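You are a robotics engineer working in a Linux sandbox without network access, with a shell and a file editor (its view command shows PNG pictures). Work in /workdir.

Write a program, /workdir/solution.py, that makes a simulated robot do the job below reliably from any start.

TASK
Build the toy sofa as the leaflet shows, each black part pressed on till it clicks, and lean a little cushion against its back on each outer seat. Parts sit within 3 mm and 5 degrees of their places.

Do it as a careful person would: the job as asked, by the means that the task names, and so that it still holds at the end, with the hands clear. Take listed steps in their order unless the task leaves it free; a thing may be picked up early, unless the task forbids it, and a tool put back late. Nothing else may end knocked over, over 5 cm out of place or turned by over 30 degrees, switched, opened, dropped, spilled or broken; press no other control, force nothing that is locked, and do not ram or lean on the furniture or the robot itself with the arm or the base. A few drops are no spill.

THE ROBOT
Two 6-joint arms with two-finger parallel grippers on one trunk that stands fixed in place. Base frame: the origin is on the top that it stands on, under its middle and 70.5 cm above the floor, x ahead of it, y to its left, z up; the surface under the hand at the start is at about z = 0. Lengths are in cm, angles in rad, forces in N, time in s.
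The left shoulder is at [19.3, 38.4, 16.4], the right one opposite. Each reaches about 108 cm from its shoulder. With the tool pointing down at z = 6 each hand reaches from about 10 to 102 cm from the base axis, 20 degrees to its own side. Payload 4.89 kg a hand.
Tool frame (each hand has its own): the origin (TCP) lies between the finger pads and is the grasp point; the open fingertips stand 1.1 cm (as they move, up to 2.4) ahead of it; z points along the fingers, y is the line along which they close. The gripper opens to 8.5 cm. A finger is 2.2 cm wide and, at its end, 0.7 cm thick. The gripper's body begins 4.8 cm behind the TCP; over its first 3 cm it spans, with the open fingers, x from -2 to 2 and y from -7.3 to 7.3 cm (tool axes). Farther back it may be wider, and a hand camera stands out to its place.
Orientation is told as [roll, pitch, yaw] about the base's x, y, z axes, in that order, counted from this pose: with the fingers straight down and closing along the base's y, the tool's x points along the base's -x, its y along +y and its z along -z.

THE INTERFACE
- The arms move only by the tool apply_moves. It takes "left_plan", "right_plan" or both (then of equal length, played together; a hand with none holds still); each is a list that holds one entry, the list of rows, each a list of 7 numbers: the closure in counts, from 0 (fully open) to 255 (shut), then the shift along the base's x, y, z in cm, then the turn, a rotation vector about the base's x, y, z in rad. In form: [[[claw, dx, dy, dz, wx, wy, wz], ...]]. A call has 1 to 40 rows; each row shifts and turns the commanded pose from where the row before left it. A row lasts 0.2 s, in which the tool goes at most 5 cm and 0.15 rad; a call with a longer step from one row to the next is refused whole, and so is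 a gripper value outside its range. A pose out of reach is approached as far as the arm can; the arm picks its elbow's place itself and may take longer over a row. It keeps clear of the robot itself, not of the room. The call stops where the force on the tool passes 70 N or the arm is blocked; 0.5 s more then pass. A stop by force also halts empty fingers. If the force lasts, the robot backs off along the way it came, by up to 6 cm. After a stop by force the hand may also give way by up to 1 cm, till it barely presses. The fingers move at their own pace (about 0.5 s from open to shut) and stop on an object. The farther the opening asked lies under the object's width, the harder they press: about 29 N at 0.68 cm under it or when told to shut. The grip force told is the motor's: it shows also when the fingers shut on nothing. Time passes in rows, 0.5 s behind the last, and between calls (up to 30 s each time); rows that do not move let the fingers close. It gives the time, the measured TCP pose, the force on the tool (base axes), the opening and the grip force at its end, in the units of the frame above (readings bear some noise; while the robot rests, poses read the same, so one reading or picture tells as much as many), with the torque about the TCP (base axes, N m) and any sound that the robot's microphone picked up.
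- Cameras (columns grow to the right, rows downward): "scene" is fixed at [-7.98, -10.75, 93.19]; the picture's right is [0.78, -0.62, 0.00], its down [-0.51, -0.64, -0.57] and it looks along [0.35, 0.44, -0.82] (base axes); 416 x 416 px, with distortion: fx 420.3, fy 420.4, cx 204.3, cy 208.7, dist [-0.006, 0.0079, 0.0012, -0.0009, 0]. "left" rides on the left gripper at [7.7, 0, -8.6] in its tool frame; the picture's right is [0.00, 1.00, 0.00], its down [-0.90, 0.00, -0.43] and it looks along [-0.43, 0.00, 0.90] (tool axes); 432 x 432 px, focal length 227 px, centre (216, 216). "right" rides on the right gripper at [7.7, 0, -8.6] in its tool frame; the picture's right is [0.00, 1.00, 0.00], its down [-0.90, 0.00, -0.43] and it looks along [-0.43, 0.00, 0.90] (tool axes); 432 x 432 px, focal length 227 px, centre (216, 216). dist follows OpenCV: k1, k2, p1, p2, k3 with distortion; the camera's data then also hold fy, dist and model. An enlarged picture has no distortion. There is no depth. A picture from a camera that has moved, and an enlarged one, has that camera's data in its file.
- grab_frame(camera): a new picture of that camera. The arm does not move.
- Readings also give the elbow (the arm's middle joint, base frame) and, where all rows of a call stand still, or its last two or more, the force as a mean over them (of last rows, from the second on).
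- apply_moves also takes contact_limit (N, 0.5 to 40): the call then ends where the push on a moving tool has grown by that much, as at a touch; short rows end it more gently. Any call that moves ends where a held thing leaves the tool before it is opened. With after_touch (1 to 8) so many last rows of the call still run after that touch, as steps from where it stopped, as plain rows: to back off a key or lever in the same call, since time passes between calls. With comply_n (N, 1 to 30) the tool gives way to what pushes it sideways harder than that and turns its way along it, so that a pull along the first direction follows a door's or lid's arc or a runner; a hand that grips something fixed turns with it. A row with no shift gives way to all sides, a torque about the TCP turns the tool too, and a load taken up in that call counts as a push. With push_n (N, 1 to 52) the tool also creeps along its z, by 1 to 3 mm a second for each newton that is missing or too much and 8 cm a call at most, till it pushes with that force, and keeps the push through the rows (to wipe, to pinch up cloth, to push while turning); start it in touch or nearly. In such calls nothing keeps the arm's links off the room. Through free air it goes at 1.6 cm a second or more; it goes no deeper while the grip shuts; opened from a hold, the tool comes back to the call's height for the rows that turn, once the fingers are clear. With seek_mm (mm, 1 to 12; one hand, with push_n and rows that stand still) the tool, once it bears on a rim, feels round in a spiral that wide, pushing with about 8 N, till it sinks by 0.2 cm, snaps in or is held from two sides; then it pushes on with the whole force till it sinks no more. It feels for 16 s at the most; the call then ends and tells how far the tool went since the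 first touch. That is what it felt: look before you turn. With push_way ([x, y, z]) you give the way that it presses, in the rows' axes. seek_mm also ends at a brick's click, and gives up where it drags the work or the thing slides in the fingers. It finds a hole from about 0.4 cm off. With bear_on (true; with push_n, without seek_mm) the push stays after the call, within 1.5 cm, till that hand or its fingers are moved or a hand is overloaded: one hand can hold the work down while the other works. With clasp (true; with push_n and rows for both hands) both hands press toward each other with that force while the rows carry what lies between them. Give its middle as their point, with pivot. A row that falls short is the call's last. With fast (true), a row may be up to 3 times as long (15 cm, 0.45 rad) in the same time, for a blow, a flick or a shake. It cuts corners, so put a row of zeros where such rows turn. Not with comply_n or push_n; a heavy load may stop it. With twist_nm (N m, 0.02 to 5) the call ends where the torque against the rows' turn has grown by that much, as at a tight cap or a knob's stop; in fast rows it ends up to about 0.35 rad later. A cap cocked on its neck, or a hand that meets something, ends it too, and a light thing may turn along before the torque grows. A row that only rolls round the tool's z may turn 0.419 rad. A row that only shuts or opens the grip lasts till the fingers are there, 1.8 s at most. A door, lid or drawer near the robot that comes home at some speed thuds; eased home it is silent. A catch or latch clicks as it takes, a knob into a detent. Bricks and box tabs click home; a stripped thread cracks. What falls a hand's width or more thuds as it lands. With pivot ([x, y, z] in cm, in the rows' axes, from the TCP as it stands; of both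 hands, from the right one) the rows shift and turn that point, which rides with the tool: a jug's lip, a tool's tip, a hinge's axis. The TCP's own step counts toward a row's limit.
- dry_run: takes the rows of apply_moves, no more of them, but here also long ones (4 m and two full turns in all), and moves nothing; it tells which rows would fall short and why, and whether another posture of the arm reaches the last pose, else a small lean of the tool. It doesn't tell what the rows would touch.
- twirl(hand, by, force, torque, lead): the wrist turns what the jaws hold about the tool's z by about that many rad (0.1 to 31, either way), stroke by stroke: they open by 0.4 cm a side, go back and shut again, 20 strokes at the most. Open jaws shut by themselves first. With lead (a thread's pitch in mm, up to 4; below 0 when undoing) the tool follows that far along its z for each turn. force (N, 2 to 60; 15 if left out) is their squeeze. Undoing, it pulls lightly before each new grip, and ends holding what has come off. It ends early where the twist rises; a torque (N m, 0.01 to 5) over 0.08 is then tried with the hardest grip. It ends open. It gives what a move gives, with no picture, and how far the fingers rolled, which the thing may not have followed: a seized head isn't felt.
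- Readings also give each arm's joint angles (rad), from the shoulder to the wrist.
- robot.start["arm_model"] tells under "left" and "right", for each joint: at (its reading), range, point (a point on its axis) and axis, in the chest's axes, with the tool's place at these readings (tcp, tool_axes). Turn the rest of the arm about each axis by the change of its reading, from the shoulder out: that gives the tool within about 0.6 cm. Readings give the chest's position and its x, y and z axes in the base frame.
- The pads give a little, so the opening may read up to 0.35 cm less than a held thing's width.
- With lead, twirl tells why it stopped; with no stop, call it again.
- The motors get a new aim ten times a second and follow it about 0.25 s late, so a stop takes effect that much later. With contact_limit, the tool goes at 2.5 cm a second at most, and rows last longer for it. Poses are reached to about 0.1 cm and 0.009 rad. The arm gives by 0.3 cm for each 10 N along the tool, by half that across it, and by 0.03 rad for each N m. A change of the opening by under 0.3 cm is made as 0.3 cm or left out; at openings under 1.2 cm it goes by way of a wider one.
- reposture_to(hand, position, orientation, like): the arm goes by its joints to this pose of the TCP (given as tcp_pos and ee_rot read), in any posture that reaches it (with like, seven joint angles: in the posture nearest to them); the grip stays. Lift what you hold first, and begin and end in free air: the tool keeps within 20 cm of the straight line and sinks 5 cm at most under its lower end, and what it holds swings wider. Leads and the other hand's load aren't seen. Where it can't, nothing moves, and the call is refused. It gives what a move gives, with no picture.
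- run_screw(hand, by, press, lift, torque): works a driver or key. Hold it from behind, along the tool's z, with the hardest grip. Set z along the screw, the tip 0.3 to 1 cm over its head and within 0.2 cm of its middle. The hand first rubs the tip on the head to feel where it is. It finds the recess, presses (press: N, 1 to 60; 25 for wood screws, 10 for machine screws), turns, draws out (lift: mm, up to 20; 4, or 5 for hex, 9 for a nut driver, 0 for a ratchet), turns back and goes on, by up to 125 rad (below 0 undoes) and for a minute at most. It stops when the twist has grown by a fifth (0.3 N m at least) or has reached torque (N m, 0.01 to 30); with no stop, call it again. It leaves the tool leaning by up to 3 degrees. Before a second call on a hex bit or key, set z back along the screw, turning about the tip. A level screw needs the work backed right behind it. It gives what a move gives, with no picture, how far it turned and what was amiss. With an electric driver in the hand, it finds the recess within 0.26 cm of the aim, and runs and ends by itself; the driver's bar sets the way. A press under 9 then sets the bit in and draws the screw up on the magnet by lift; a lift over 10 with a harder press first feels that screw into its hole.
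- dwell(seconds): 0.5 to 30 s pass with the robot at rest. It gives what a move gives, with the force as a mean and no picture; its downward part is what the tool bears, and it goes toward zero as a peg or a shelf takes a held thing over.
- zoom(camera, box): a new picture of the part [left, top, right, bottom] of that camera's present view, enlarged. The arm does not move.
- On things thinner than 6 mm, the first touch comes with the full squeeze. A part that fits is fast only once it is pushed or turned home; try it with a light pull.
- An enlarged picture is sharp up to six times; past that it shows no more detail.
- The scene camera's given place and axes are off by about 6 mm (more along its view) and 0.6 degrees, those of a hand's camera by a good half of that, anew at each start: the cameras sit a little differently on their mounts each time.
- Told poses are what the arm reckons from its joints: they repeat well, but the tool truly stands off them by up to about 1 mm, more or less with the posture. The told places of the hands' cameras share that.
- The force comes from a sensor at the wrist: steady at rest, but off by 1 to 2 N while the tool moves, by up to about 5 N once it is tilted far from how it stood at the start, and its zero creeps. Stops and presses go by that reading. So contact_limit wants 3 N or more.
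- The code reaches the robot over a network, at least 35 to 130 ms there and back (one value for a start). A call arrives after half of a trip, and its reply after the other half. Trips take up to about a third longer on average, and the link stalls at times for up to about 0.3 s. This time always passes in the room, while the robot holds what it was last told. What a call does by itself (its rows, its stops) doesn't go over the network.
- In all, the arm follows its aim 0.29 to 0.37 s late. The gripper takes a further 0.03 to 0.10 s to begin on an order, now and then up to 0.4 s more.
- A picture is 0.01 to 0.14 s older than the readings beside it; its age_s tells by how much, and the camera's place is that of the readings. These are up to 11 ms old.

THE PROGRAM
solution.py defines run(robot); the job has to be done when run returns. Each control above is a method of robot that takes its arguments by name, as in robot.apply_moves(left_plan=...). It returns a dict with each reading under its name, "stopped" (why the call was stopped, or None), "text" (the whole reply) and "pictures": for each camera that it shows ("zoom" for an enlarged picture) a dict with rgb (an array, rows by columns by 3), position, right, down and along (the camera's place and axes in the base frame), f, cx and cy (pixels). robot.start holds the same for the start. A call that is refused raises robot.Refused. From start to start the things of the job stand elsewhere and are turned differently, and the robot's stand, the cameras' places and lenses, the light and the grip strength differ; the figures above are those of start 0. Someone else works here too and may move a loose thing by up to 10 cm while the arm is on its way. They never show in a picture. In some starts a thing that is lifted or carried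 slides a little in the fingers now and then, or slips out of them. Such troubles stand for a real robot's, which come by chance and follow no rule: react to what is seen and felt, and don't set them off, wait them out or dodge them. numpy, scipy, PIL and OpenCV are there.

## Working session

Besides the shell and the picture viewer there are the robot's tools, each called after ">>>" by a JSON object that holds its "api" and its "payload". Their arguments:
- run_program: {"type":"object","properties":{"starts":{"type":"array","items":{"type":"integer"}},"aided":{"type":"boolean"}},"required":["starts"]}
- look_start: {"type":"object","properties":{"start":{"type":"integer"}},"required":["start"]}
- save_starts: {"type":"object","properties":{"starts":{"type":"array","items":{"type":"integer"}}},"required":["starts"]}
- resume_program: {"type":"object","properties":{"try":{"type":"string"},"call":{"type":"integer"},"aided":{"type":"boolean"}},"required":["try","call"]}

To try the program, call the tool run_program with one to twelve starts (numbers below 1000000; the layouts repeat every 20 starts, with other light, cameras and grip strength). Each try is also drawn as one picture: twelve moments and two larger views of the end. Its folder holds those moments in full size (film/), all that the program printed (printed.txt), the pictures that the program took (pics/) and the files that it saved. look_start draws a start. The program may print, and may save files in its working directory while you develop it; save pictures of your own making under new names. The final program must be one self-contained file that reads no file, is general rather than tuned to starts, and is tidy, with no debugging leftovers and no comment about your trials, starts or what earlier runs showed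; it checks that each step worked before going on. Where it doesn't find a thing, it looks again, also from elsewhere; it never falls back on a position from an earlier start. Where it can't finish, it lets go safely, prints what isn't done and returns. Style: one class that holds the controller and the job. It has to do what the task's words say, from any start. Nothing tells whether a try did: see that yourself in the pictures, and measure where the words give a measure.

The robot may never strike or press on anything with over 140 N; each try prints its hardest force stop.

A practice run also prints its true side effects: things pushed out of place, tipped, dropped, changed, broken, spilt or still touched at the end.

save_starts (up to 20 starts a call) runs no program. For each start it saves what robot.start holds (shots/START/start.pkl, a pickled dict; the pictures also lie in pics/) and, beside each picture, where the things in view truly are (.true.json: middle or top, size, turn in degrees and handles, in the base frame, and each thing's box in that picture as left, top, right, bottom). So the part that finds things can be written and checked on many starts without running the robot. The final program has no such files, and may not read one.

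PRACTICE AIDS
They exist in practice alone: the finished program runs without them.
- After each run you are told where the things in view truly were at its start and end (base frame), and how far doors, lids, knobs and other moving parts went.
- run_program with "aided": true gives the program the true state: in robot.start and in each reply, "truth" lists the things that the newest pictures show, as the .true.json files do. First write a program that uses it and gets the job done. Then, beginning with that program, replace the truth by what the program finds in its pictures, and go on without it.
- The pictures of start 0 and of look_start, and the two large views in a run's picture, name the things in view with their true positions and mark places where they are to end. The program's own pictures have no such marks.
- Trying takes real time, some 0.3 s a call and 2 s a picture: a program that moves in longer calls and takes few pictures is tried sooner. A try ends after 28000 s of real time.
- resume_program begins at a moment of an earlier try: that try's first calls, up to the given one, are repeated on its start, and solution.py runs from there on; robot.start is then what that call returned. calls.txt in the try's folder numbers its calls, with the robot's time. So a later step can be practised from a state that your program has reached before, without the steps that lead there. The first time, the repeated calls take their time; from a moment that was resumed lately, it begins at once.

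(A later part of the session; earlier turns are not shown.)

```bash
cd /workdir && cat src/c_vision.py
```

```text
# ---------------------------------------------------------------- pictures

SPHERE_POINTS = 1.06 * unit(np.array([p for p in itertools.product((-1.0, 0, 1), repeat=3) if any(p)]))


def camera_at(tool):
    """Where a hand's camera would be with the tool at this pose."""
    axes = np.stack([[0, 1, 0], np.cross(CAMERA_ALONG, [0, 1, 0]), CAMERA_ALONG], 1)
    return Record(pose=tool @ pose(CAMERA_PLACE, axes), f=227.0, centre=np.array([215.5, 215.5]))


def project(view, points):
    local = (points - view.pose[:3, 3]) @ view.pose[:3, :3]
    return local[..., :2] / np.maximum(local[..., 2:], 0.3) * view.f + view.centre


def remount(view, mount):
    """Corrects the camera's told pose by its error on the mount: a shift and a turn in the tool's axes."""
    axes = view.tool[:3, :3]
    view.pose = pose(view.told[:3, 3] + axes @ mount[:3], spin(axes @ mount[3:]) @ view.told[:3, :3])


def make_view(data, hand, tool, opening, mount, spheres):
    """A picture in log colours, blanked where the fingers or the given spheres of the robot are in the way."""
    image = np.log(cv2.GaussianBlur(data["rgb"].astype(np.float32), (0, 0), 0.8) + 6)
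    view = Record(hand=hand, tool=tool, f=data["f"], centre=np.array([data["cx"], data["cy"]]) - 0.5,
                  told=pose(data["position"], np.stack([data["right"], data["down"], data["along"]], 1)))
    remount(view, mount)
    y, tip = opening / 2, tip_reach(opening)
    pad, knuckle = (0, y + 0.4, tip - 1.9) + CORNERS * (1.25, 0.55, 2.05), (0, y + 0.8, tip - 2.4) + CORNERS * (0.9, 0.8, 1.9)
    outer = np.vstack([(0, y + 1.7, tip - 4.7) + CORNERS * (1.6, 1.8, 1.3), (0, 5.5, -8) + CORNERS * (1.6, 1.8, 1)])
    inner = np.vstack([(0, y + 0.75, tip - 5) + CORNERS * (2.1, 0.85, 0.9), (0, 1.6, -8) + CORNERS * (2.1, 0.8, 0.5)])
    shapes = [carry(tool, shape * (1, side, 1)) for side in (-1, 1)
              for shape in (pad, knuckle, outer, inner, (0, 2, -6.5) + CORNERS * (2.1, 2, 1.7))]
    hidden = np.zeros(image.shape[:2], np.uint8)
    for points in shapes + [ball[:3] + ball[3] * SPHERE_POINTS for ball in spheres]:
        points = points[(points - view.pose[:3, 3]) @ view.pose[:3, 2] > 0.5]
        if len(points) > 2:
            cv2.fillConvexPoly(hidden, cv2.convexHull(project(view, points).clip(-2e4, 2e4).astype(np.int32)), 1)
    image[hidden > 0] = np.nan
    view.image = image
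    shown = image[::6, ::6][hidden[::6, ::6] == 0].reshape(-1, 3)
    warmth = shown[:, 0] - shown[:, 2]
    view.table = np.median(shown[warmth >= np.median(warmth)], 0) if len(shown) else np.zeros(3)
    return view


def colours(view, points):
    """Log colours at points; NaN where they are not in sight."""
    pixels = project(view, points).astype(np.float32)
    flat = pixels.reshape(len(pixels), -1, 2)
    found = [cv2.remap(view.image, flat[k:k + 30000], None, cv2.INTER_LINEAR, borderValue=(np.nan,) * 3)
             for k in range(0, len(flat), 30000)]
    return np.vstack(found).reshape(*pixels.shape[:-1], 3)


def skin_outline(skin, eye, count=44):
    rays, sight = skin - eye, unit(skin.mean(0) - eye)
    across = unit(np.cross(sight, np.eye(3)[np.abs(sight).argmin()]))
    flat = rays @ np.c_[across, np.cross(sight, across)] / (rays @ sight)[:, None]
    order = cv2.convexHull(flat.astype(np.float32), returnPoints=False)[:, 0]
    order = np.r_[order, order[0]]
    lengths = np.r_[0, np.cumsum(np.linalg.norm(np.diff(flat[order], axis=0), axis=1))]
    stations = (np.arange(count) + 0.5) / count * lengths[-1]
    points = np.stack([np.interp(stations, lengths, skin[order, k]) for k in range(3)], 1)
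    ways = np.diff(skin[order], axis=0)[np.searchsorted(lengths, stations) - 1]
    return points, unit(np.cross(ways, points - eye)), np.ones(count)


def outline(kind, place, eye):
    """Points of a thing's outline as seen from the eye, and for each the way outward and how much it counts."""
    if kind.skin is not None:
        return skin_outline(carry(place, kind.skin), eye)
    toward = unit(carry(inverse(place), eye) - kind.seeds)
    across = toward - (toward * kind.ways).sum(1, keepdims=True) * kind.ways
    share = kind.finish.grazing / (np.linalg.norm(across, axis=1, keepdims=True) + 1e-9)
    across = unit(across)
    normals = share * across + np.sqrt(np.maximum(1 - share ** 2, 0)) * np.cross(kind.ways, across)
    seen = (share[:, 0] < 1) & (normals * kind.signs >= 0).all(1)
    on_corner = kind.signs.all(1, keepdims=True)
    outward = np.where(on_corner, normals - kind.finish.grazing * toward, np.cross(kind.ways, toward))
    worth = np.where((toward * kind.signs).max(1) < 2 * kind.finish.grazing, 0.2, 1.0)
    return carry(place, (kind.seeds + kind.radius * normals)[seen]), unit(outward[seen]) @ place[:3, :3].T, worth[seen]


def in_line_with(eye, points, bodies, behind=True):
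    """Which lines of sight pass through one of the bodies, (kind, pose) each, before the points or also behind them."""
    hit = np.zeros(len(points), bool)
    for kind, place in bodies:
        origin, rays = carry(inverse(place), eye), (points - eye) @ place[:3, :3] + 1e-9
        near, far = (-kind.half - origin) / rays, (kind.half - origin) / rays
        hit |= np.minimum(near, far).max(1) < np.maximum(near, far).min(1).clip(None, np.inf if behind else 0.99)
    return hit


def bodies_of(things):
    return [(kind, thing.pose @ seat) for thing in things for kind, seat in members(thing) if kind.finish is not WOOD]


def visible_edges(thing, place, eye, others=(), details=False):
    """For each member of a thing at this place: its finish, and the edges that no other part hides or adjoins."""
    bodies = [(kind, place @ seat) for kind, seat in members(thing)]
    edges = []
    for body in bodies:
        kind, at = body
        points, outward, worth = outline(kind, at, eye)
        if details and kind.lines is not None:
            marks = carry(at, kind.lines[0])
            points, worth = np.vstack([points, marks]), np.r_[worth, np.ones(len(marks))]
            outward = np.vstack([outward, unit(np.cross(kind.lines[1] @ at[:3, :3].T, eye - marks))])
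        rest = [other for other in bodies if other is not body and other[0].finish is not WOOD] + list(others)
        clear = ~np.any([in_line_with(eye, points + step * outward, rest, kind.finish is not CREAM)
                         for step in (-0.2, 0.2)], 0)
        if clear.any():
            edges.append((kind.finish, points[clear], outward[clear], worth[clear]))
        if details and thing.top_known and kind.seams is not None and unit(eye - at[:3, 3]) @ at[:3, 2] > 0.4:
            points, ways = carry(at, kind.seams[0]), kind.seams[1] @ at[:3, :3].T
            clear = ~in_line_with(eye, points, rest, behind=False)
            if clear.any():
                edges.append((SEAM, points[clear], unit(np.cross(ways, eye - points))[clear], np.ones(clear.sum())))
    return edges


# ---------------------------------------------------------------- finding things

def contrast(finish, step):
    """From about -0.3 to 1: how much a step in colour, outward, looks like the outline of this finish."""
    cues = step @ finish.cues.T.astype(np.float32)
    gaudy = np.abs(step[..., 0] - step[..., 2]) + 2 * np.abs(step[..., 1] - 0.65 * step[..., 0] - 0.35 * step[..., 2])
    likely = np.minimum(cues[..., 0], np.maximum(cues[..., 1], -0.8 - step[..., 1]))
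    return np.clip(np.minimum(likely, 4.6 - 4 * gaudy), -0.3, 1)


def sweep(thing, views, spots, yaws, others=(), probe=None):
    """Tries a thing's outline at the spots (x, y), turned by the yaws; gives the best (score, pose) of each tile."""
    found = []
    tiles = np.floor(spots / 9) @ [1, 1000]
    for tile in np.unique(tiles):
        here = spots[tiles == tile]
        middle = np.r_[here.mean(0), 0]
        shifts = (np.c_[here, np.zeros(len(here))] - middle).astype(np.float32)[:, None]
        around = middle + thing.pose[2, 3] * UP + ring(0, thing.kind.half.max())[0]
        sight = [np.isfinite(colours(view, around)[:, 0]).mean() * unit(view.pose[:3, 3] - middle)[2] ** 2
                 for view in views]
        chosen = [views[k] for k in np.argsort(sight)[::-1][:3] if sight[k] > 0.1]
        best = (0.0, None)
        for yaw in yaws if chosen else ():
            place = flat_pose(*middle, yaw) @ pose(thing.pose[2, 3] * UP, thing.pose[:3, :3])
            total, count, most = np.zeros(len(here)), np.zeros(len(here)), 1
            for view in chosen:
                edges = visible_edges(thing, place, view.pose[:3, 3], others)
                wide = probe or max(0.3, 2.6 * np.linalg.norm(view.pose[:3, 3] - middle) / view.f)
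                most = max(most, sum(worth[::2].sum() for *_, worth in edges))
                for finish, points, outward, worth in edges:
                    steps = (-0.22, 0.35, -0.8) if thing.kind.rim else (-wide, wide)
                    inner, *outer = (colours(view, (points + step * outward)[::2].astype(np.float32) + shifts)
                                     for step in steps)
                    values = np.min([contrast(finish, colour - inner) for colour in outer], 0)
                    total += np.nan_to_num(values) @ worth[::2]
                    count += np.isfinite(values) @ worth[::2]
            scores = total / np.maximum(count, 0.8 * most)
            if scores.max() > best[0]:
                best = (scores.max(), shifted(place, shifts[scores.argmax(), 0]))
        if best[1] is not None:
            found.append(best)
    return sorted(found, key=lambda entry: -entry[0])


def grid(low, high, step):
    return np.stack(np.meshgrid(*(np.arange(a, b, step) for a, b in zip(low, high))), -1).reshape(-1, 2)


def likeness(finish, views, points):
    """How much the points have the colour of this finish, as a mean over the views that show them."""
    values = np.array([contrast(finish, view.table - colours(view, points)) for view in views])
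    return np.nansum(values, 0) / np.maximum(np.isfinite(values).sum(0), 1)


def shown(views, points):
    return np.any([np.isfinite(colours(view, points)[..., 0]) for view in views], 0)


def find_parts(views, spots, kinds, others=(), floor=0.0):
    """Candidates for loose parts of these kinds at the spots."""
    found = []
    for kind in kinds:
        for axis in PARTS[kind.name].axes:
            thing = make_thing(kind, shifted(resting(kind, axis), floor * UP))
            length, width = sorted(np.delete(kind.half, axis))[::-1]
            level = thing.pose[2, 3] + (kind.half[axis] - 0.3) * (kind.finish is BLACK)
            points = np.c_[spots, np.full(len(spots), level)]
            for offsets in (np.zeros((1, 3)), ring(0, max(width - 0.7, 0.1), 6)[0]):
                if len(points):
                    points = points[likeness(kind.finish, views, points[:, None] + offsets).mean(1) > kind.finish.least]
            yaws = np.arange(0, np.pi / 2 if length == width else np.pi, min(0.5 / length, 0.2))
            found += [make_thing(kind, place, score) for score, place in sweep(thing, views, points[:, :2], yaws, others)]
    return found


def rank(thing):
    """A candidate's score, raised for a large part, since a small one also fits into its end."""
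    penalty = PARTS[thing.kind.name].axes.get(np.abs(thing.pose[2, :3]).argmax(), 0)
    return thing.score + 0.015 * thing.kind.half.sum() - penalty


def overlap(a, b):
    """Whether two parts would fill the same room."""
    return any(box_distance(carry(p.pose, box_spheres(p.kind.half, 0.6)[:, :3]), [(q.pose, q.kind.half)]).min() < 0
               for p, q in ((a, b), (b, a)))


# ---------------------------------------------------------------- measuring things

def find_edges(view, finish, points, outward, reach):
    """For each point the offset of the likeliest edge within reach, and a weight that is 0 where there is none."""
    eye = view.pose[:3, 3]
    pixel = np.linalg.norm(points - eye, axis=1).mean() / view.f
    step = max(pixel / 2, reach / 30, 0.035 * (finish is SEAM))
    offsets = np.arange(-np.ceil(reach / step) - 3, np.ceil(reach / step) + 4) * step
    along = unit(np.cross(outward, eye - points))[:, None] * max(pixel, 0.04 if finish is WOOD else 0.08)
    lines = points[:, None] + offsets[:, None] * outward[:, None]
    profile = sum(colours(view, lines + k * along) for k in (-1, 0, 1)) / 3
    rise = profile[:, 4:] - profile[:, :-4]
    if finish is SEAM:
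        rise = profile[:, 2:-2] - np.maximum(profile[:, 4:], profile[:, :-4])
    slope = np.linalg.norm(rise, axis=2) if finish.edge is None else rise @ finish.edge
    seen = np.isfinite(slope[:, slope.shape[1] // 2])
    slope = np.nan_to_num(slope)
    before, peak, after, offsets = slope[:, :-2], slope[:, 1:-1], slope[:, 2:], offsets[3:-3]
    merit = peak * (peak >= before) * (peak > after) * np.exp(-(offsets / (reach + step)) ** 2)
    row, best = np.arange(len(points)), merit.argmax(1)
    before, peak, after = before[row, best], peak[row, best], after[row, best]
    fine = np.clip(0.5 * (after - before) / np.maximum(2 * peak - before - after, 1e-6), -0.5, 0.5)
    weight = np.clip(peak / 0.12, 0, 1) * (merit.max(1) > 0.025) * min(1.0, 0.035 / pixel)
    return offsets[best] + step * fine, weight * seen, seen, pixel


def fit(thing, views, slack, others=(), reach=0.6, axes=None, mount=None):
    """Fits a thing's edges to the views, and a given camera mount with it.

    slack says how far the pose may be off: three shifts and three turns along `axes` (the base's if None).
    Gives the pose, the share of the edges in sight that agree with it, and how uncertain its six values are.
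    """
    place, axes = thing.pose, np.eye(3) if axes is None else axes
    stiffness = 1 / np.r_[slack, [0.4] * 3 + [0.012] * 3 if mount is not None else [1e-6] * 6] ** 2
    moved = np.r_[np.zeros(6), np.zeros(6) if mount is None else mount]
    for span in (reach, reach * 0.6, reach * 0.35, 0.15, 0.12):
        rows, misses, weights, limits, in_sight = [np.zeros((0, 12))], [[]], [[]], [[]], [[]]
        for view in views:
            eye, tool_axes = view.pose[:3, 3], view.tool[:3, :3]
            for finish, points, outward, worth in visible_edges(thing, place, eye, others, details=True):
                miss, weight, seen, pixel = find_edges(view, finish, points, outward, span)
                rows.append(np.hstack([outward @ axes, np.cross(points - place[:3, 3], outward) @ axes,
                                       -outward @ tool_axes, -np.cross(points - eye, outward) @ tool_axes]))
                misses.append(miss)
                weights.append(weight * worth)
                limits.append(np.full(len(miss), max(span / 4, pixel * 0.6)))
                in_sight.append(seen * worth)
        rows, misses, weights, limits = np.vstack(rows), np.hstack(misses), np.hstack(weights), np.hstack(limits)
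        change = np.zeros(12)
        for _ in range(6):
            trust = weights / (1 + ((misses - rows @ change) / limits) ** 2) / (3 * limits) ** 2
            information = rows.T @ (rows * trust[:, None]) + np.diag(stiffness)
            change = np.linalg.solve(information, rows.T @ (trust * misses) - stiffness * moved)
        moved += change
        place = pose(place[:3, 3] + axes @ change[:3], spin(axes @ change[3:6]) @ place[:3, :3])
        if mount is not None:
            mount[:] = moved[6:]
            for view in views:
                remount(view, mount)
    agreeing, in_sight = (np.abs(misses - rows @ change) < 2.5 * limits) & (weights > 0), np.hstack(in_sight)
    return Record(pose=place, count=in_sight.sum(), share=in_sight @ agreeing / max(in_sight.sum(), 20),
                  doubt=np.sqrt(np.diag(np.linalg.inv(information)))[:6])


def levelled(place):
    """The pose turned by the least angle that sets one of its axes upright, and that angle."""
    axis = np.abs(place[2, :3]).argmax()
    turn = np.cross(place[:3, axis] * np.sign(place[2, axis]), UP)
    angle = np.arcsin(min(np.linalg.norm(turn), 1))
    return pose(place[:3, 3], spin(unit(turn) * angle) @ place[:3, :3]), angle


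def settle(thing, views, others, floor, doubt):
    """Measures a loose part and scores it anew. Unless it plainly leans, it lies flat on a floor of about that level."""
    free = fit(thing, views, (1, 1, 0.5, 0.1, 0.1, 0.2), others)
    flat, lean = levelled(free.pose)
    flat[2, 3] = floor + height_of(thing.kind, flat[:3, :3])
    result = fit(make_thing(thing.kind, flat), views, (0.5, 0.5, doubt, 1e-3, 1e-3, 0.1), others, reach=0.4)
    odd = free.share > result.share + 0.12 and (lean > 0.12 or free.pose[2, 3] > flat[2, 3] + 0.7)
    result = free if odd else result
    thing.pose = result.pose
    scores = sweep(thing, views, thing.pose[None, :2, 3], [0.0], others)
    thing.score = (result.share + (scores[0][0] if scores else 0)) / 2 - 0.1 * odd


def own_turns(kind, loosely=0.0):
    """The quarter turns that leave a part's box as it is."""
    return [turn for turn in QUARTER_TURNS if np.abs(np.abs(turn) @ kind.half - kind.half).max() <= loosely]


def marks_shown(kind, place, view, others):
    """Up to 1: how plainly the view shows the pale seam on the part's top or the holes in its underside."""
    eye = view.pose[:3, 3]
    facing = unit(eye - place[:3, 3]) @ place[:3, 2]
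    if facing > 0.25 and kind.seams is not None:
        points, ways = kind.seams
        offsets = np.linspace(-0.45, 0.45, 19)
        across = carry(place, points[:, None] + offsets[:, None] * np.cross(ways, UP)[:, None])
        tone = colours(view, across) @ BLACK.edge
        ridge = (tone[:, 4:-4] - np.maximum(tone[:, :-8], tone[:, 8:])).max(1)
        return np.nan_to_num(np.clip((ridge - 0.08) / 0.2, 0, 1))[~in_line_with(eye, across[:, 9], others)].sum() / len(points)
    if facing < -0.25 and kind.holes:
        depths = []
        for x, y, radius in kind.holes:
            centres = np.array([x, y, -kind.half[2]]) + np.vstack([[0, 0, 0], ring(0, 0.2, 6)[0]])
            brightness = colours(view, carry(place, centres[:, None] + np.vstack([[0, 0, 0], ring(0, radius + 0.25, 8)[0]])))
            depths.append((np.sort(brightness[:, 1:, 0], 1)[:, 1] - brightness[:, 0, 0]).max())
        return np.nan_to_num(np.clip((np.array(depths) - 0.2) / 0.25, -0.3, 1)).mean()
    return 0.0


def right_way_up(thing, views, others):
    """The part's pose with its z toward its top, and how plainly the views show that; in doubt it is upright."""
    choices = [thing.pose @ pose(rotation=turn) for turn in own_turns(thing.kind, 0.15)]
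    proofs = [sum(marks_shown(thing.kind, place, view, others) for view in views) for place in choices]
    best = np.argmax([proof + 0.2 * place[2, 2] for proof, place in zip(proofs, choices)])
    return choices[best], proofs[best]
```

```bash
cd /workdir && cat src/c_wgrasp.py src/d_motion.py
```

```text
# ---------------------------------------------------------------- grasps and places

PAD_POINTS = np.array(list(itertools.product(np.linspace(-0.88, 0.88, 5), np.arange(0.1, 3.6, 0.2))))
PAD_AREA = 2.2 * 3.6
STEEPEST = 1.06     # the most that the fingers lean
HOVER = 6.5         # how far from a grasp the hand stops to look
LIFT = 4.5
LEG_COST = 1.2      # of taking a part and leaving it once more
PLAY = 0.9          # how much wider than a part the fingers stand when they come and go


@functools.cache
def grasps(name):
    """The ways to hold a part between the pads: tool poses in the part's frame, widths, costs, and which are turned alike."""
    kind = PARTS[name].kind
    asides = np.linspace(-1, 1, 9) if kind is CUSHION else np.array([0, 0.5, -0.5, 1.1, -1.1, 1.7, -1.7])
    tools, widths, costs, families = [], [], [], []
    for family, (axis, sign, step) in enumerate(itertools.product(range(3), (1, -1), range(24))):
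        width = 2 * kind.half[axis]
        y = sign * np.eye(3)[axis]
        z = spin(np.eye(3)[axis] * step * np.pi / 12) @ np.eye(3)[axis - 1]
        x = np.cross(y, z)
        extent = np.abs(z) @ (kind.half - kind.radius) + kind.radius
        depths = np.arange(min(extent - 0.3, 3.6 - extent), 0.7 - extent, -0.2)
        for aside, depth in itertools.product(asides, depths if width < FULL_OPENING - PLAY else ()):
            tip = aside * x + depth * z
            pad = tip + PAD_POINTS[:, :1] * x - PAD_POINTS[:, 1:] * z
            touching = pad[(np.abs(pad) < kind.half - 0.55 * kind.radius).all(1)]
            area = len(touching) / len(PAD_POINTS) * PAD_AREA
            if area > (0.7 if kind is CUSHION else 1.2):
                tools.append(pose(tip - tip_reach(width) * z, np.stack([x, y, z], 1)))
                widths.append(width)
                families.append(family)
                costs.append(0.5 * max(3.6 - area, 0) + 0.5 * abs(aside) + 0.1 * np.linalg.norm(touching.mean(0)))
    return Record(tools=np.array(tools), widths=np.array(widths), costs=np.array(costs), families=np.array(families))


def grasp_costs(kind, place, boxes):
    """For each grasp of a part at this place, the cost of leaning and of tight room; inf where the hand does not fit."""
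    known = grasps(kind.name)
    tools = place @ known.tools
    tilts, gaps = tilt_of(tools), np.full(len(tools), -1.0)
    boxes = [(at, half) for at, half in boxes
             if box_distance(place[:3, 3], [(at, half)]) < 5 + 2 * (at[2, 3] + np.abs(at[2, :3]) @ half)]
    for width in np.unique(known.widths):
        rows = (known.widths == width) & (tilts < STEEPEST) & (np.abs(tools[:, 2, 1]) < 0.35)
        if rows.any():
            spheres = np.vstack([hand_spheres(width), hand_spheres(width + PLAY)])
            gaps[rows] = box_gap(moved_spheres(tools[rows], spheres), boxes) - 0.14 * np.sin(2 * tilts[rows])
    return np.where(gaps > 0.07, tilts ** 2 + 4 * np.maximum(0.3 - gaps, 0), np.inf)


def cheapest_legs(table, goals):
    """The cheapest chain of legs from the first place to one of the `goals` next places, and its cost.

    The table holds the cost of having the part at each place in each hand by each grasp.
    """
    flat, is_goal = table.reshape(len(table), -1), np.isin(np.arange(len(table)), np.arange(goals) + 1)
    to_go = np.where(is_goal, 0, np.inf)
    for _ in range(3):
        onward = (flat[1:] + to_go[1:, None]).min(0)
        to_go = np.where(is_goal, 0, (flat + onward).min(1) + LEG_COST)
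    legs, here = [], 0
    while 0 < to_go[here] < np.inf:
        way = (flat[here] + onward).argmin()
        there = 1 + (flat[1:, way] + to_go[1:]).argmin()
        legs.append((here, there, *divmod(way, table.shape[2])))
        here = there
    return legs, to_go[0]


def on_frame(kind, x, y, below=0.0):
    """The poses, all alike, in which a part stands on the frame at (x, y), with `below` cm of parts under it."""
    place = pose((x, y, PLATE_TOP + below + kind.half[2]))
    return [place @ pose(rotation=turn) for turn in own_turns(kind) if turn[2, 2] > 0]


def against_back(x, lean=0.25):
    """The poses in which a cushion stands on a seat and leans on the back."""
    turn = spin((-lean, 0, 0))
    _, depth, height = (CUSHION.skin @ turn.T).max(0)
    place = pose((x, 3.5 - BACK.half[1] - depth - 0.15, PLATE_TOP + 2 * SEAT.half[2] + height), turn)
    return [place @ pose(rotation=turn) for turn in own_turns(CUSHION)]


# The leaflet's steps: what goes where on the frame.
STEPS = [Record(name=name, kind=kind, seats=seats) for name, kind, seats in (
    ("left seat", SEAT, on_frame(SEAT, 5.8, -0.6)), ("right seat", SEAT, on_frame(SEAT, -5.8, -0.6)),
    ("middle seat", SEAT, on_frame(SEAT, 0, -0.6)),
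    ("left arm", ARM, on_frame(ARM, 9.95, -1.1)), ("right arm", ARM, on_frame(ARM, -9.95, -1.1)),
    ("back", BACK, on_frame(BACK, 0, 3.5)), ("head roll", ROLL, on_frame(ROLL, 0, 3.5, 2 * BACK.half[2])),
    ("left cushion", CUSHION, against_back(5.8)), ("right cushion", CUSHION, against_back(-5.8)))]

# What may stand round the job's things is not measured: from this far outside them the arms keep this high.
HEADROOM = [(1.2, 7.5), (5.0, 15.0), (30.0, 28.0)]
COMPASS = ring(0, 1, 24)[0][:, :2]


class SofaBuilder:
    """Controls the two arms and does the job. A step that fails raises RuntimeError and is tried anew."""

    def __init__(self, robot):
        self.robot = robot
        self.mishaps = (RuntimeError, ValueError, robot.Refused)
        self.now = dict(robot.start)
        self.heard = ""
        self.opening = {hand: FULL_OPENING for hand in HANDS}   # as last asked for
        self.mount = {hand: np.zeros(6) for hand in HANDS}      # each camera's error on its mount
        self.held = None                                        # the part in a hand, with that hand and its width
        self.slack = 0.0                                        # how much of the arms' margins is given up
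        self.frame, self.trays, self.loose = None, [], []
        self.zone, self.left_end = np.zeros(len(COMPASS)), -SHOULDER[1]

    # ------------------------------------------------------------ readings and plain moves

    def tool(self, hand):
        turn = Rotation.from_euler("xyz", self.now[hand + "_ee_rot"]).as_matrix()
        return pose(self.now[hand + "_tcp_pos"], turn @ FINGERS_DOWN)

    def joints(self, hand):
        return np.delete(self.now[hand + "_joint angles"], 2)

    def width(self, hand):
        return min(self.now[hand + "_grip_width"], FULL_OPENING)

    def rows(self, hand, poses):
        claw = int(round(255 * (1 - self.opening[hand] / FULL_OPENING)))
        return [[claw, *(b[:3, 3] - a[:3, 3]).tolist(), *spin_of(b[:3, :3] @ a[:3, :3].T).tolist()]
                for a, b in zip([self.tool(hand)] + poses, poses)]

    def follow(self, hand, poses, rest=0, **options):
        """Moves the tool through the poses and rests for some rows; gives the reason if the move was stopped."""
        rows = self.rows(hand, poses + (poses[-1:] or [self.tool(hand)]) * rest)
        for first in range(0, len(rows), 40):
            reply = self.robot.apply_moves(**{hand + "_plan": [rows[first:first + 40]]}, **options)
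            self.now.update(reply)
            self.heard += str(reply.get("heard") or "")
            trace(self, hand, reply, options)  #DBG
            if reply["stopped"]:
                return reply["stopped"]
        return None

    def move(self, hand, goal, step=1.5, rest=1, **options):
        """A short straight move that has to get through."""
        stopped = self.follow(hand, line(self.tool(hand), goal, step, 0.1), rest, **options)
        if stopped:
            raise RuntimeError(f"the {hand} hand was stopped: {stopped}")

    def set_opening(self, hand, opening):
        self.opening[hand] = float(np.clip(opening, 0, FULL_OPENING))
        self.follow(hand, [], rest=3)

    # ------------------------------------------------------------ keeping clear

    def things(self):
        return ([self.frame] if self.frame else []) + self.trays + self.loose

    def obstacles(self, without=None):
        return [box for thing in self.things() if thing is not without for box in boxes_of(thing)]

    def others(self, thing):
        """The parts that may hide or adjoin a thing in a picture."""
        if self.held:
            self.held.part.pose = self.tool(self.held.hand) @ self.held.in_tool
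        carried = [self.held.part] if self.held else []
        return bodies_of([other for other in self.things() + carried if other is not thing])

    def mark_zone(self):
        """The zone spans the job's things and the table between them and the robot."""
        corners = np.vstack([carry(thing.pose, CORNERS * (thing.kind.half + 3 * (thing.kind.finish is not WOOD)))
                             for thing in self.things()])[:, :2]
        self.zone = (np.vstack([corners, corners * [0, 1]]) @ COMPASS.T).max(0)

    def room_gap(self, spheres):
        """Gap to what may stand outside the zone: toys, the leaflet ahead, and on the left a curtain and a wall."""
        x, y, z, radius = np.moveaxis(spheres, -1, 0)
        outside = (spheres[..., :2] @ COMPASS.T - self.zone).max(-1)
        gaps = [np.maximum(distance - outside, z - height) for distance, height in HEADROOM]
        gaps += [np.maximum((z - 2 * (x - self.zone[0] - 1)) / np.sqrt(5), z - HEADROOM[-1][1]),
                 np.maximum(self.left_end + 8 - y, 23 - x), self.left_end + 18 - y]
        return (np.min(gaps, 0) - radius).min(-1)

    def curtain_cost(self, hand, angles):
        """For rows of joint angles: grows as the wrist comes near where the curtain hangs."""
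        wrist = arm_shape(hand, angles)[1][:, WRIST_SPHERES:]
        return 0.2 * np.minimum(wrist[..., 0] - 13, wrist[..., 1] + 2 - self.left_end).max(1).clip(0)

    def body(self, hand, angles=None):
        """The spheres of an arm and its hand."""
        tools, arm = arm_shape(hand, self.joints(hand) if angles is None else angles)
        return np.concatenate([arm, moved_spheres(tools, hand_spheres(self.width(hand)))], 1)[0]

    def clearance(self, hand, angles, opening, boxes, held=None, margin=0.0, other=None):
        """For each row of joint angles, the room that is left; `other` are the other arm's spheres."""
        tools, arm = arm_shape(hand, angles)
        spheres = hand_spheres(opening)
        if held:
            filling = box_spheres(held.part.kind.half)
            spheres = np.vstack([spheres, np.c_[carry(held.in_tool, filling[:, :3]), filling[:, 3]]])
        gripper = moved_spheres(tools, spheres)
        trunk, front = arm[:, 3:TRUNK_SPHERES], np.concatenate([arm[:, TRUNK_SPHERES:], gripper], 1)
        every = np.concatenate([trunk, front], 1)
        other = self.body(other_hand(hand)) if other is None else other
        spare = np.min([self.room_gap(front), sphere_gap(every, MAST) - 0.5, sphere_gap(every, other) - 1.8,
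                        sphere_gap(np.concatenate([arm[:, -2:], gripper], 1), arm[:, :WRIST_SPHERES]) - 1.3,
                        sphere_gap(arm[:, WRIST_SPHERES + 1:], arm[:, :TRUNK_SPHERES])], 0)
        return np.min([box_gap(trunk[:, :3], boxes), box_gap(front, boxes) - margin, spare + self.slack], 0)

    def is_clear(self, hand, tools, opening, boxes, **options):
        """Whether the arm reaches all these poses in one posture, with nothing in its way."""
        angles = all_joints(hand, tools)
        return np.ptp(angles, axis=0).max() < 2 and self.clearance(hand, angles, opening, boxes, **options).min() >= 0

    # ------------------------------------------------------------ ways through the air

    def route(self, hand, start, goal, opening, boxes, held=None, other=None):
        """Tool poses of a free way from the joint angles `start` to the goal, or None.

        Ways grow from both ends till they meet. Out of a tight place they only lead to more room, and since things
        may have been moved, they soon climb to a level above them all.
        """
        end = joints_for(hand, goal)
        if end is None:
            return None
        ends = arm_shape(hand, np.array([start, end]))[0][:, :3, 3]
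        level = max([at[2, 3] + np.abs(at[2, :3]) @ half for at, half in boxes] + [8]) + (6 if held else 3.5)
        other = self.body(other_hand(hand)) if other is None else other

        def room_at(angles):
            tools = arm_shape(hand, angles)[0]
            climbed = (ends[:, 2] + np.linalg.norm(tools[:, None, :2, 3] - ends[:, :2], axis=2)).min(1)
            room = np.minimum(self.clearance(hand, angles, opening, boxes, held, 1.2, other), 0)
            return np.where(tools[:, 2, 3] < np.minimum(climbed - 3 - 10 * self.slack, level), -np.inf, room)

        def grown(tree, station):
            way = min(tree, key=lambda way: np.abs(way[-1] - station).sum())
            angles = swing(hand, way[-1], station)
            for rows in (angles[::5], angles):
                room = room_at(rows)
                if (room < np.maximum.accumulate(room) - 0.2).any():
                    return None
            if room[-1] < room[0] or not np.abs(all_joints(hand, arm_shape(hand, angles)[0]) - angles)[2:].max() < 0.1:
                return None
            tree.append(np.vstack([way, angles[1:]]))
            return tree[-1]

        trees, rows = ([start[None]], [end[None]]), stations(hand, start, end)
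        for station in rows[room_at(rows) >= room_at(np.array([start, end])).min()]:
            first, second = (grown(tree, station) for tree in trees)
            if first is not None and second is not None:
                return list(arm_shape(hand, np.vstack([first, second[-2::-1]])[2:-1:2])[0]) + [goal]
        return None

    def reachable(self, hand, poses):
        """Asks the robot whether it would get through the poses."""
        stride = len(poses) // 39 + 1
        try:
            text = self.robot.dry_run(**{hand + "_plan": [self.rows(hand, poses[::-1][::stride][::-1])]})["text"]
        except self.robot.Refused as refusal:
            log("dry refused", refusal)  #DBG
            return False
        if "would fall short" in text: log("dry", hand, poses[-1][:3, 3], text[:150])  #DBG
        return "would fall short" not in text

    def travel(self, hand, goal, then=()):
        """Goes to the goal on a free way; False, without moving, if there is none or `then` is out of reach."""
        held = self.held if self.held and self.held.hand == hand else None
        opening = max(self.width(hand), self.opening[hand])
        way = self.route(hand, self.joints(hand), goal, opening, self.obstacles(), held)
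        if way is None: log("no route", hand, goal[:3, 3])  #DBG
        if way is None or not self.reachable(hand, way + list(then)):
            return False
        stopped = self.follow(hand, way, rest=2)
        if stopped:
            raise RuntimeError(f"the {hand} hand was stopped on its way: {stopped}")
        return True

    def parking_places(self, hand, points):
        """High tool poses in which an arm leaves the room over the points free, the best first."""
        side = 1 if hand == "left" else -1
        tools = [facing_down(shoulder_of(hand) + (24 * np.cos(angle), 24 * np.sin(angle), 39), angle)
                 for angle in side * np.radians([-60, -45, -20, 10, 35, 60, 90])]
        columns = np.array([[x, y, z, 0] for x, y, _ in points for z in (5, 15, 25, 35, 45)])
        boxes, base = self.obstacles(), self.body(other_hand(hand))[:3]
        tools = [tool for tool in tools if self.is_clear(hand, [tool], FULL_OPENING, boxes, other=base)]
        gaps = [min(sphere_gap(self.body(hand, joints_for(hand, tool))[3:], columns), 25)
                - 0.05 * apart(tool, self.tool(hand))[0] - 50 * self.curtain_cost(hand, joints_for(hand, tool))[0]
                for tool in tools]
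        return [tools[k] for k in np.argsort(gaps)[::-1]]

    def park(self, hand, points):
        for tool in self.parking_places(hand, points):
            if apart(tool, self.tool(hand))[0] < 1 or self.travel(hand, tool):
                return

    # ------------------------------------------------------------ looking

    def picture(self, hand, around=None):
        """A picture of a hand's camera, enlarged around the given points."""
        if around is None:
            reply = self.robot.grab_frame(camera=hand)
        else:
            pixels = project(camera_at(self.tool(hand)), around).clip(0, 432)
            half = np.clip(np.ptp(pixels, axis=0).max() / 2 + 8, 36, 215)
            u, v = np.clip((pixels.min(0) + pixels.max(0)) / 2, half, 432 - half)
            reply = self.robot.zoom(camera=hand, box=[float(k) for k in (u - half, v - half, u + half, v + half)])
        self.now.update(reply)
        data = reply["pictures"][hand if around is None else "zoom"]
        spheres = np.vstack([self.body(other_hand(hand)), self.body(hand)[:WRIST_SPHERES], MAST])
        keep_picture(data, hand, self.tool(hand), self.width(hand), self.mount[hand], spheres)  #DBG
        return make_view(data, hand, self.tool(hand), self.width(hand), self.mount[hand], spheres)

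    def look(self, hand, points, distance, slant=(0, 0), like=None):
        """A picture of the points from about this distance, or None if the hand finds no place for that.

        slant is the wished offset of the camera for each cm of its height; like is a wished turn of the tool.
        """
        centre, start = (points.min(0) + points.max(0)) / 2, self.joints(hand)
        held = self.held if self.held and self.held.hand == hand else None
        aims = itertools.product((0.3, 0.42), (0, -0.4, 0.4)) if held else [(aim, 0) for aim in (-0.1, 0.08, 0.25, 0.4)]
        rays = [camera_at(np.eye(4)).pose[:3, :3] @ unit(np.array([aside, -np.tan(aim), 1])) for aim, aside in aims]
        turns = [facing_down(UP, yaw, pitch)[:3, :3]
                 for yaw in np.arange(24) * np.pi / 12 for pitch in (0, -0.25, 0.25, -0.5, 0.5)]
        tools, costs = [], []
        for turn, ray, farther in itertools.product(turns, rays, (1.0, 1.25, 1.55)):
            tools.append(pose(centre - turn @ (ray * distance * farther + CAMERA_PLACE), turn))
            costs.append(2 * np.linalg.norm(turn @ ray + unit(np.r_[slant, 1.0])) + farther
                         + (0.6 * apart(tools[-1], like)[1] if like is not None else 0))
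        tools = np.array(tools)
        local = (points - tools[:, None, :3, 3]) @ tools[:, :3, :3]
        u, v = project(camera_at(np.eye(4)), local).transpose(2, 0, 1)
        hidden = (np.abs(u - 216) > 210) | (v < 5) | (v > 250)
        if held:
            hidden |= in_line_with(CAMERA_PLACE, local.reshape(-1, 3), [(held.part.kind, held.in_tool)]).reshape(u.shape)
        postures = all_joints(hand, tools)
        costs += 2 * hidden.mean(1) + 0.3 * tilt_of(tools) + 0.04 * np.abs(postures - start).sum(1)
        costs += self.curtain_cost(hand, postures)
        boxes, other, opening = self.obstacles(), self.body(other_hand(hand)), max(self.width(hand), self.opening[hand])
        tall = [body for body in self.others(None) if box_distance(centre, [(body[1], body[0].half)]) > 1.5
                and body[0] is BACK and not held]
        tries = 0
        best = np.argsort(costs)[:min(500, np.isfinite(costs).sum())]
        for tool, angles in zip(tools[best], postures[best]):
            eye = carry(tool, CAMERA_PLACE)
            sight = np.c_[np.linspace(eye, centre, 14)[2:], np.linspace(0.5, 3.0, 12)]
            robot = np.vstack([other, self.body(hand, angles)[:WRIST_SPHERES], MAST])
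            if sphere_gap(sight, robot) < 0 or in_line_with(eye, centre[None], tall)[0] and np.ptp(points, axis=0).max() < 15:
                continue
            if self.clearance(hand, angles, opening, boxes, held, 1.5, other)[0] < 0:
                continue
            if self.travel(hand, tool):
                return self.picture(hand, points)
            tries += 1
            if tries == 6:
                break
        log("no look", hand, centre)  #DBG
        return None

    def look_with_any(self, points, distance, slant=(0, 0)):
        """Looks with the hand that suits the place, else with the other one."""
        centre = points.mean(0)
        ease = {hand: abs(np.linalg.norm((centre - shoulder_of(hand))[:2]) - 48) + 0.5 * self.tool(hand)[2, 3]
                for hand in HANDS}
        for hand in [self.held.hand] if self.held else sorted(HANDS, key=ease.get):
            self.park(other_hand(hand), [centre])
            view = self.look(hand, points, distance, slant)
            if view is not None:
                return view
        return None
```

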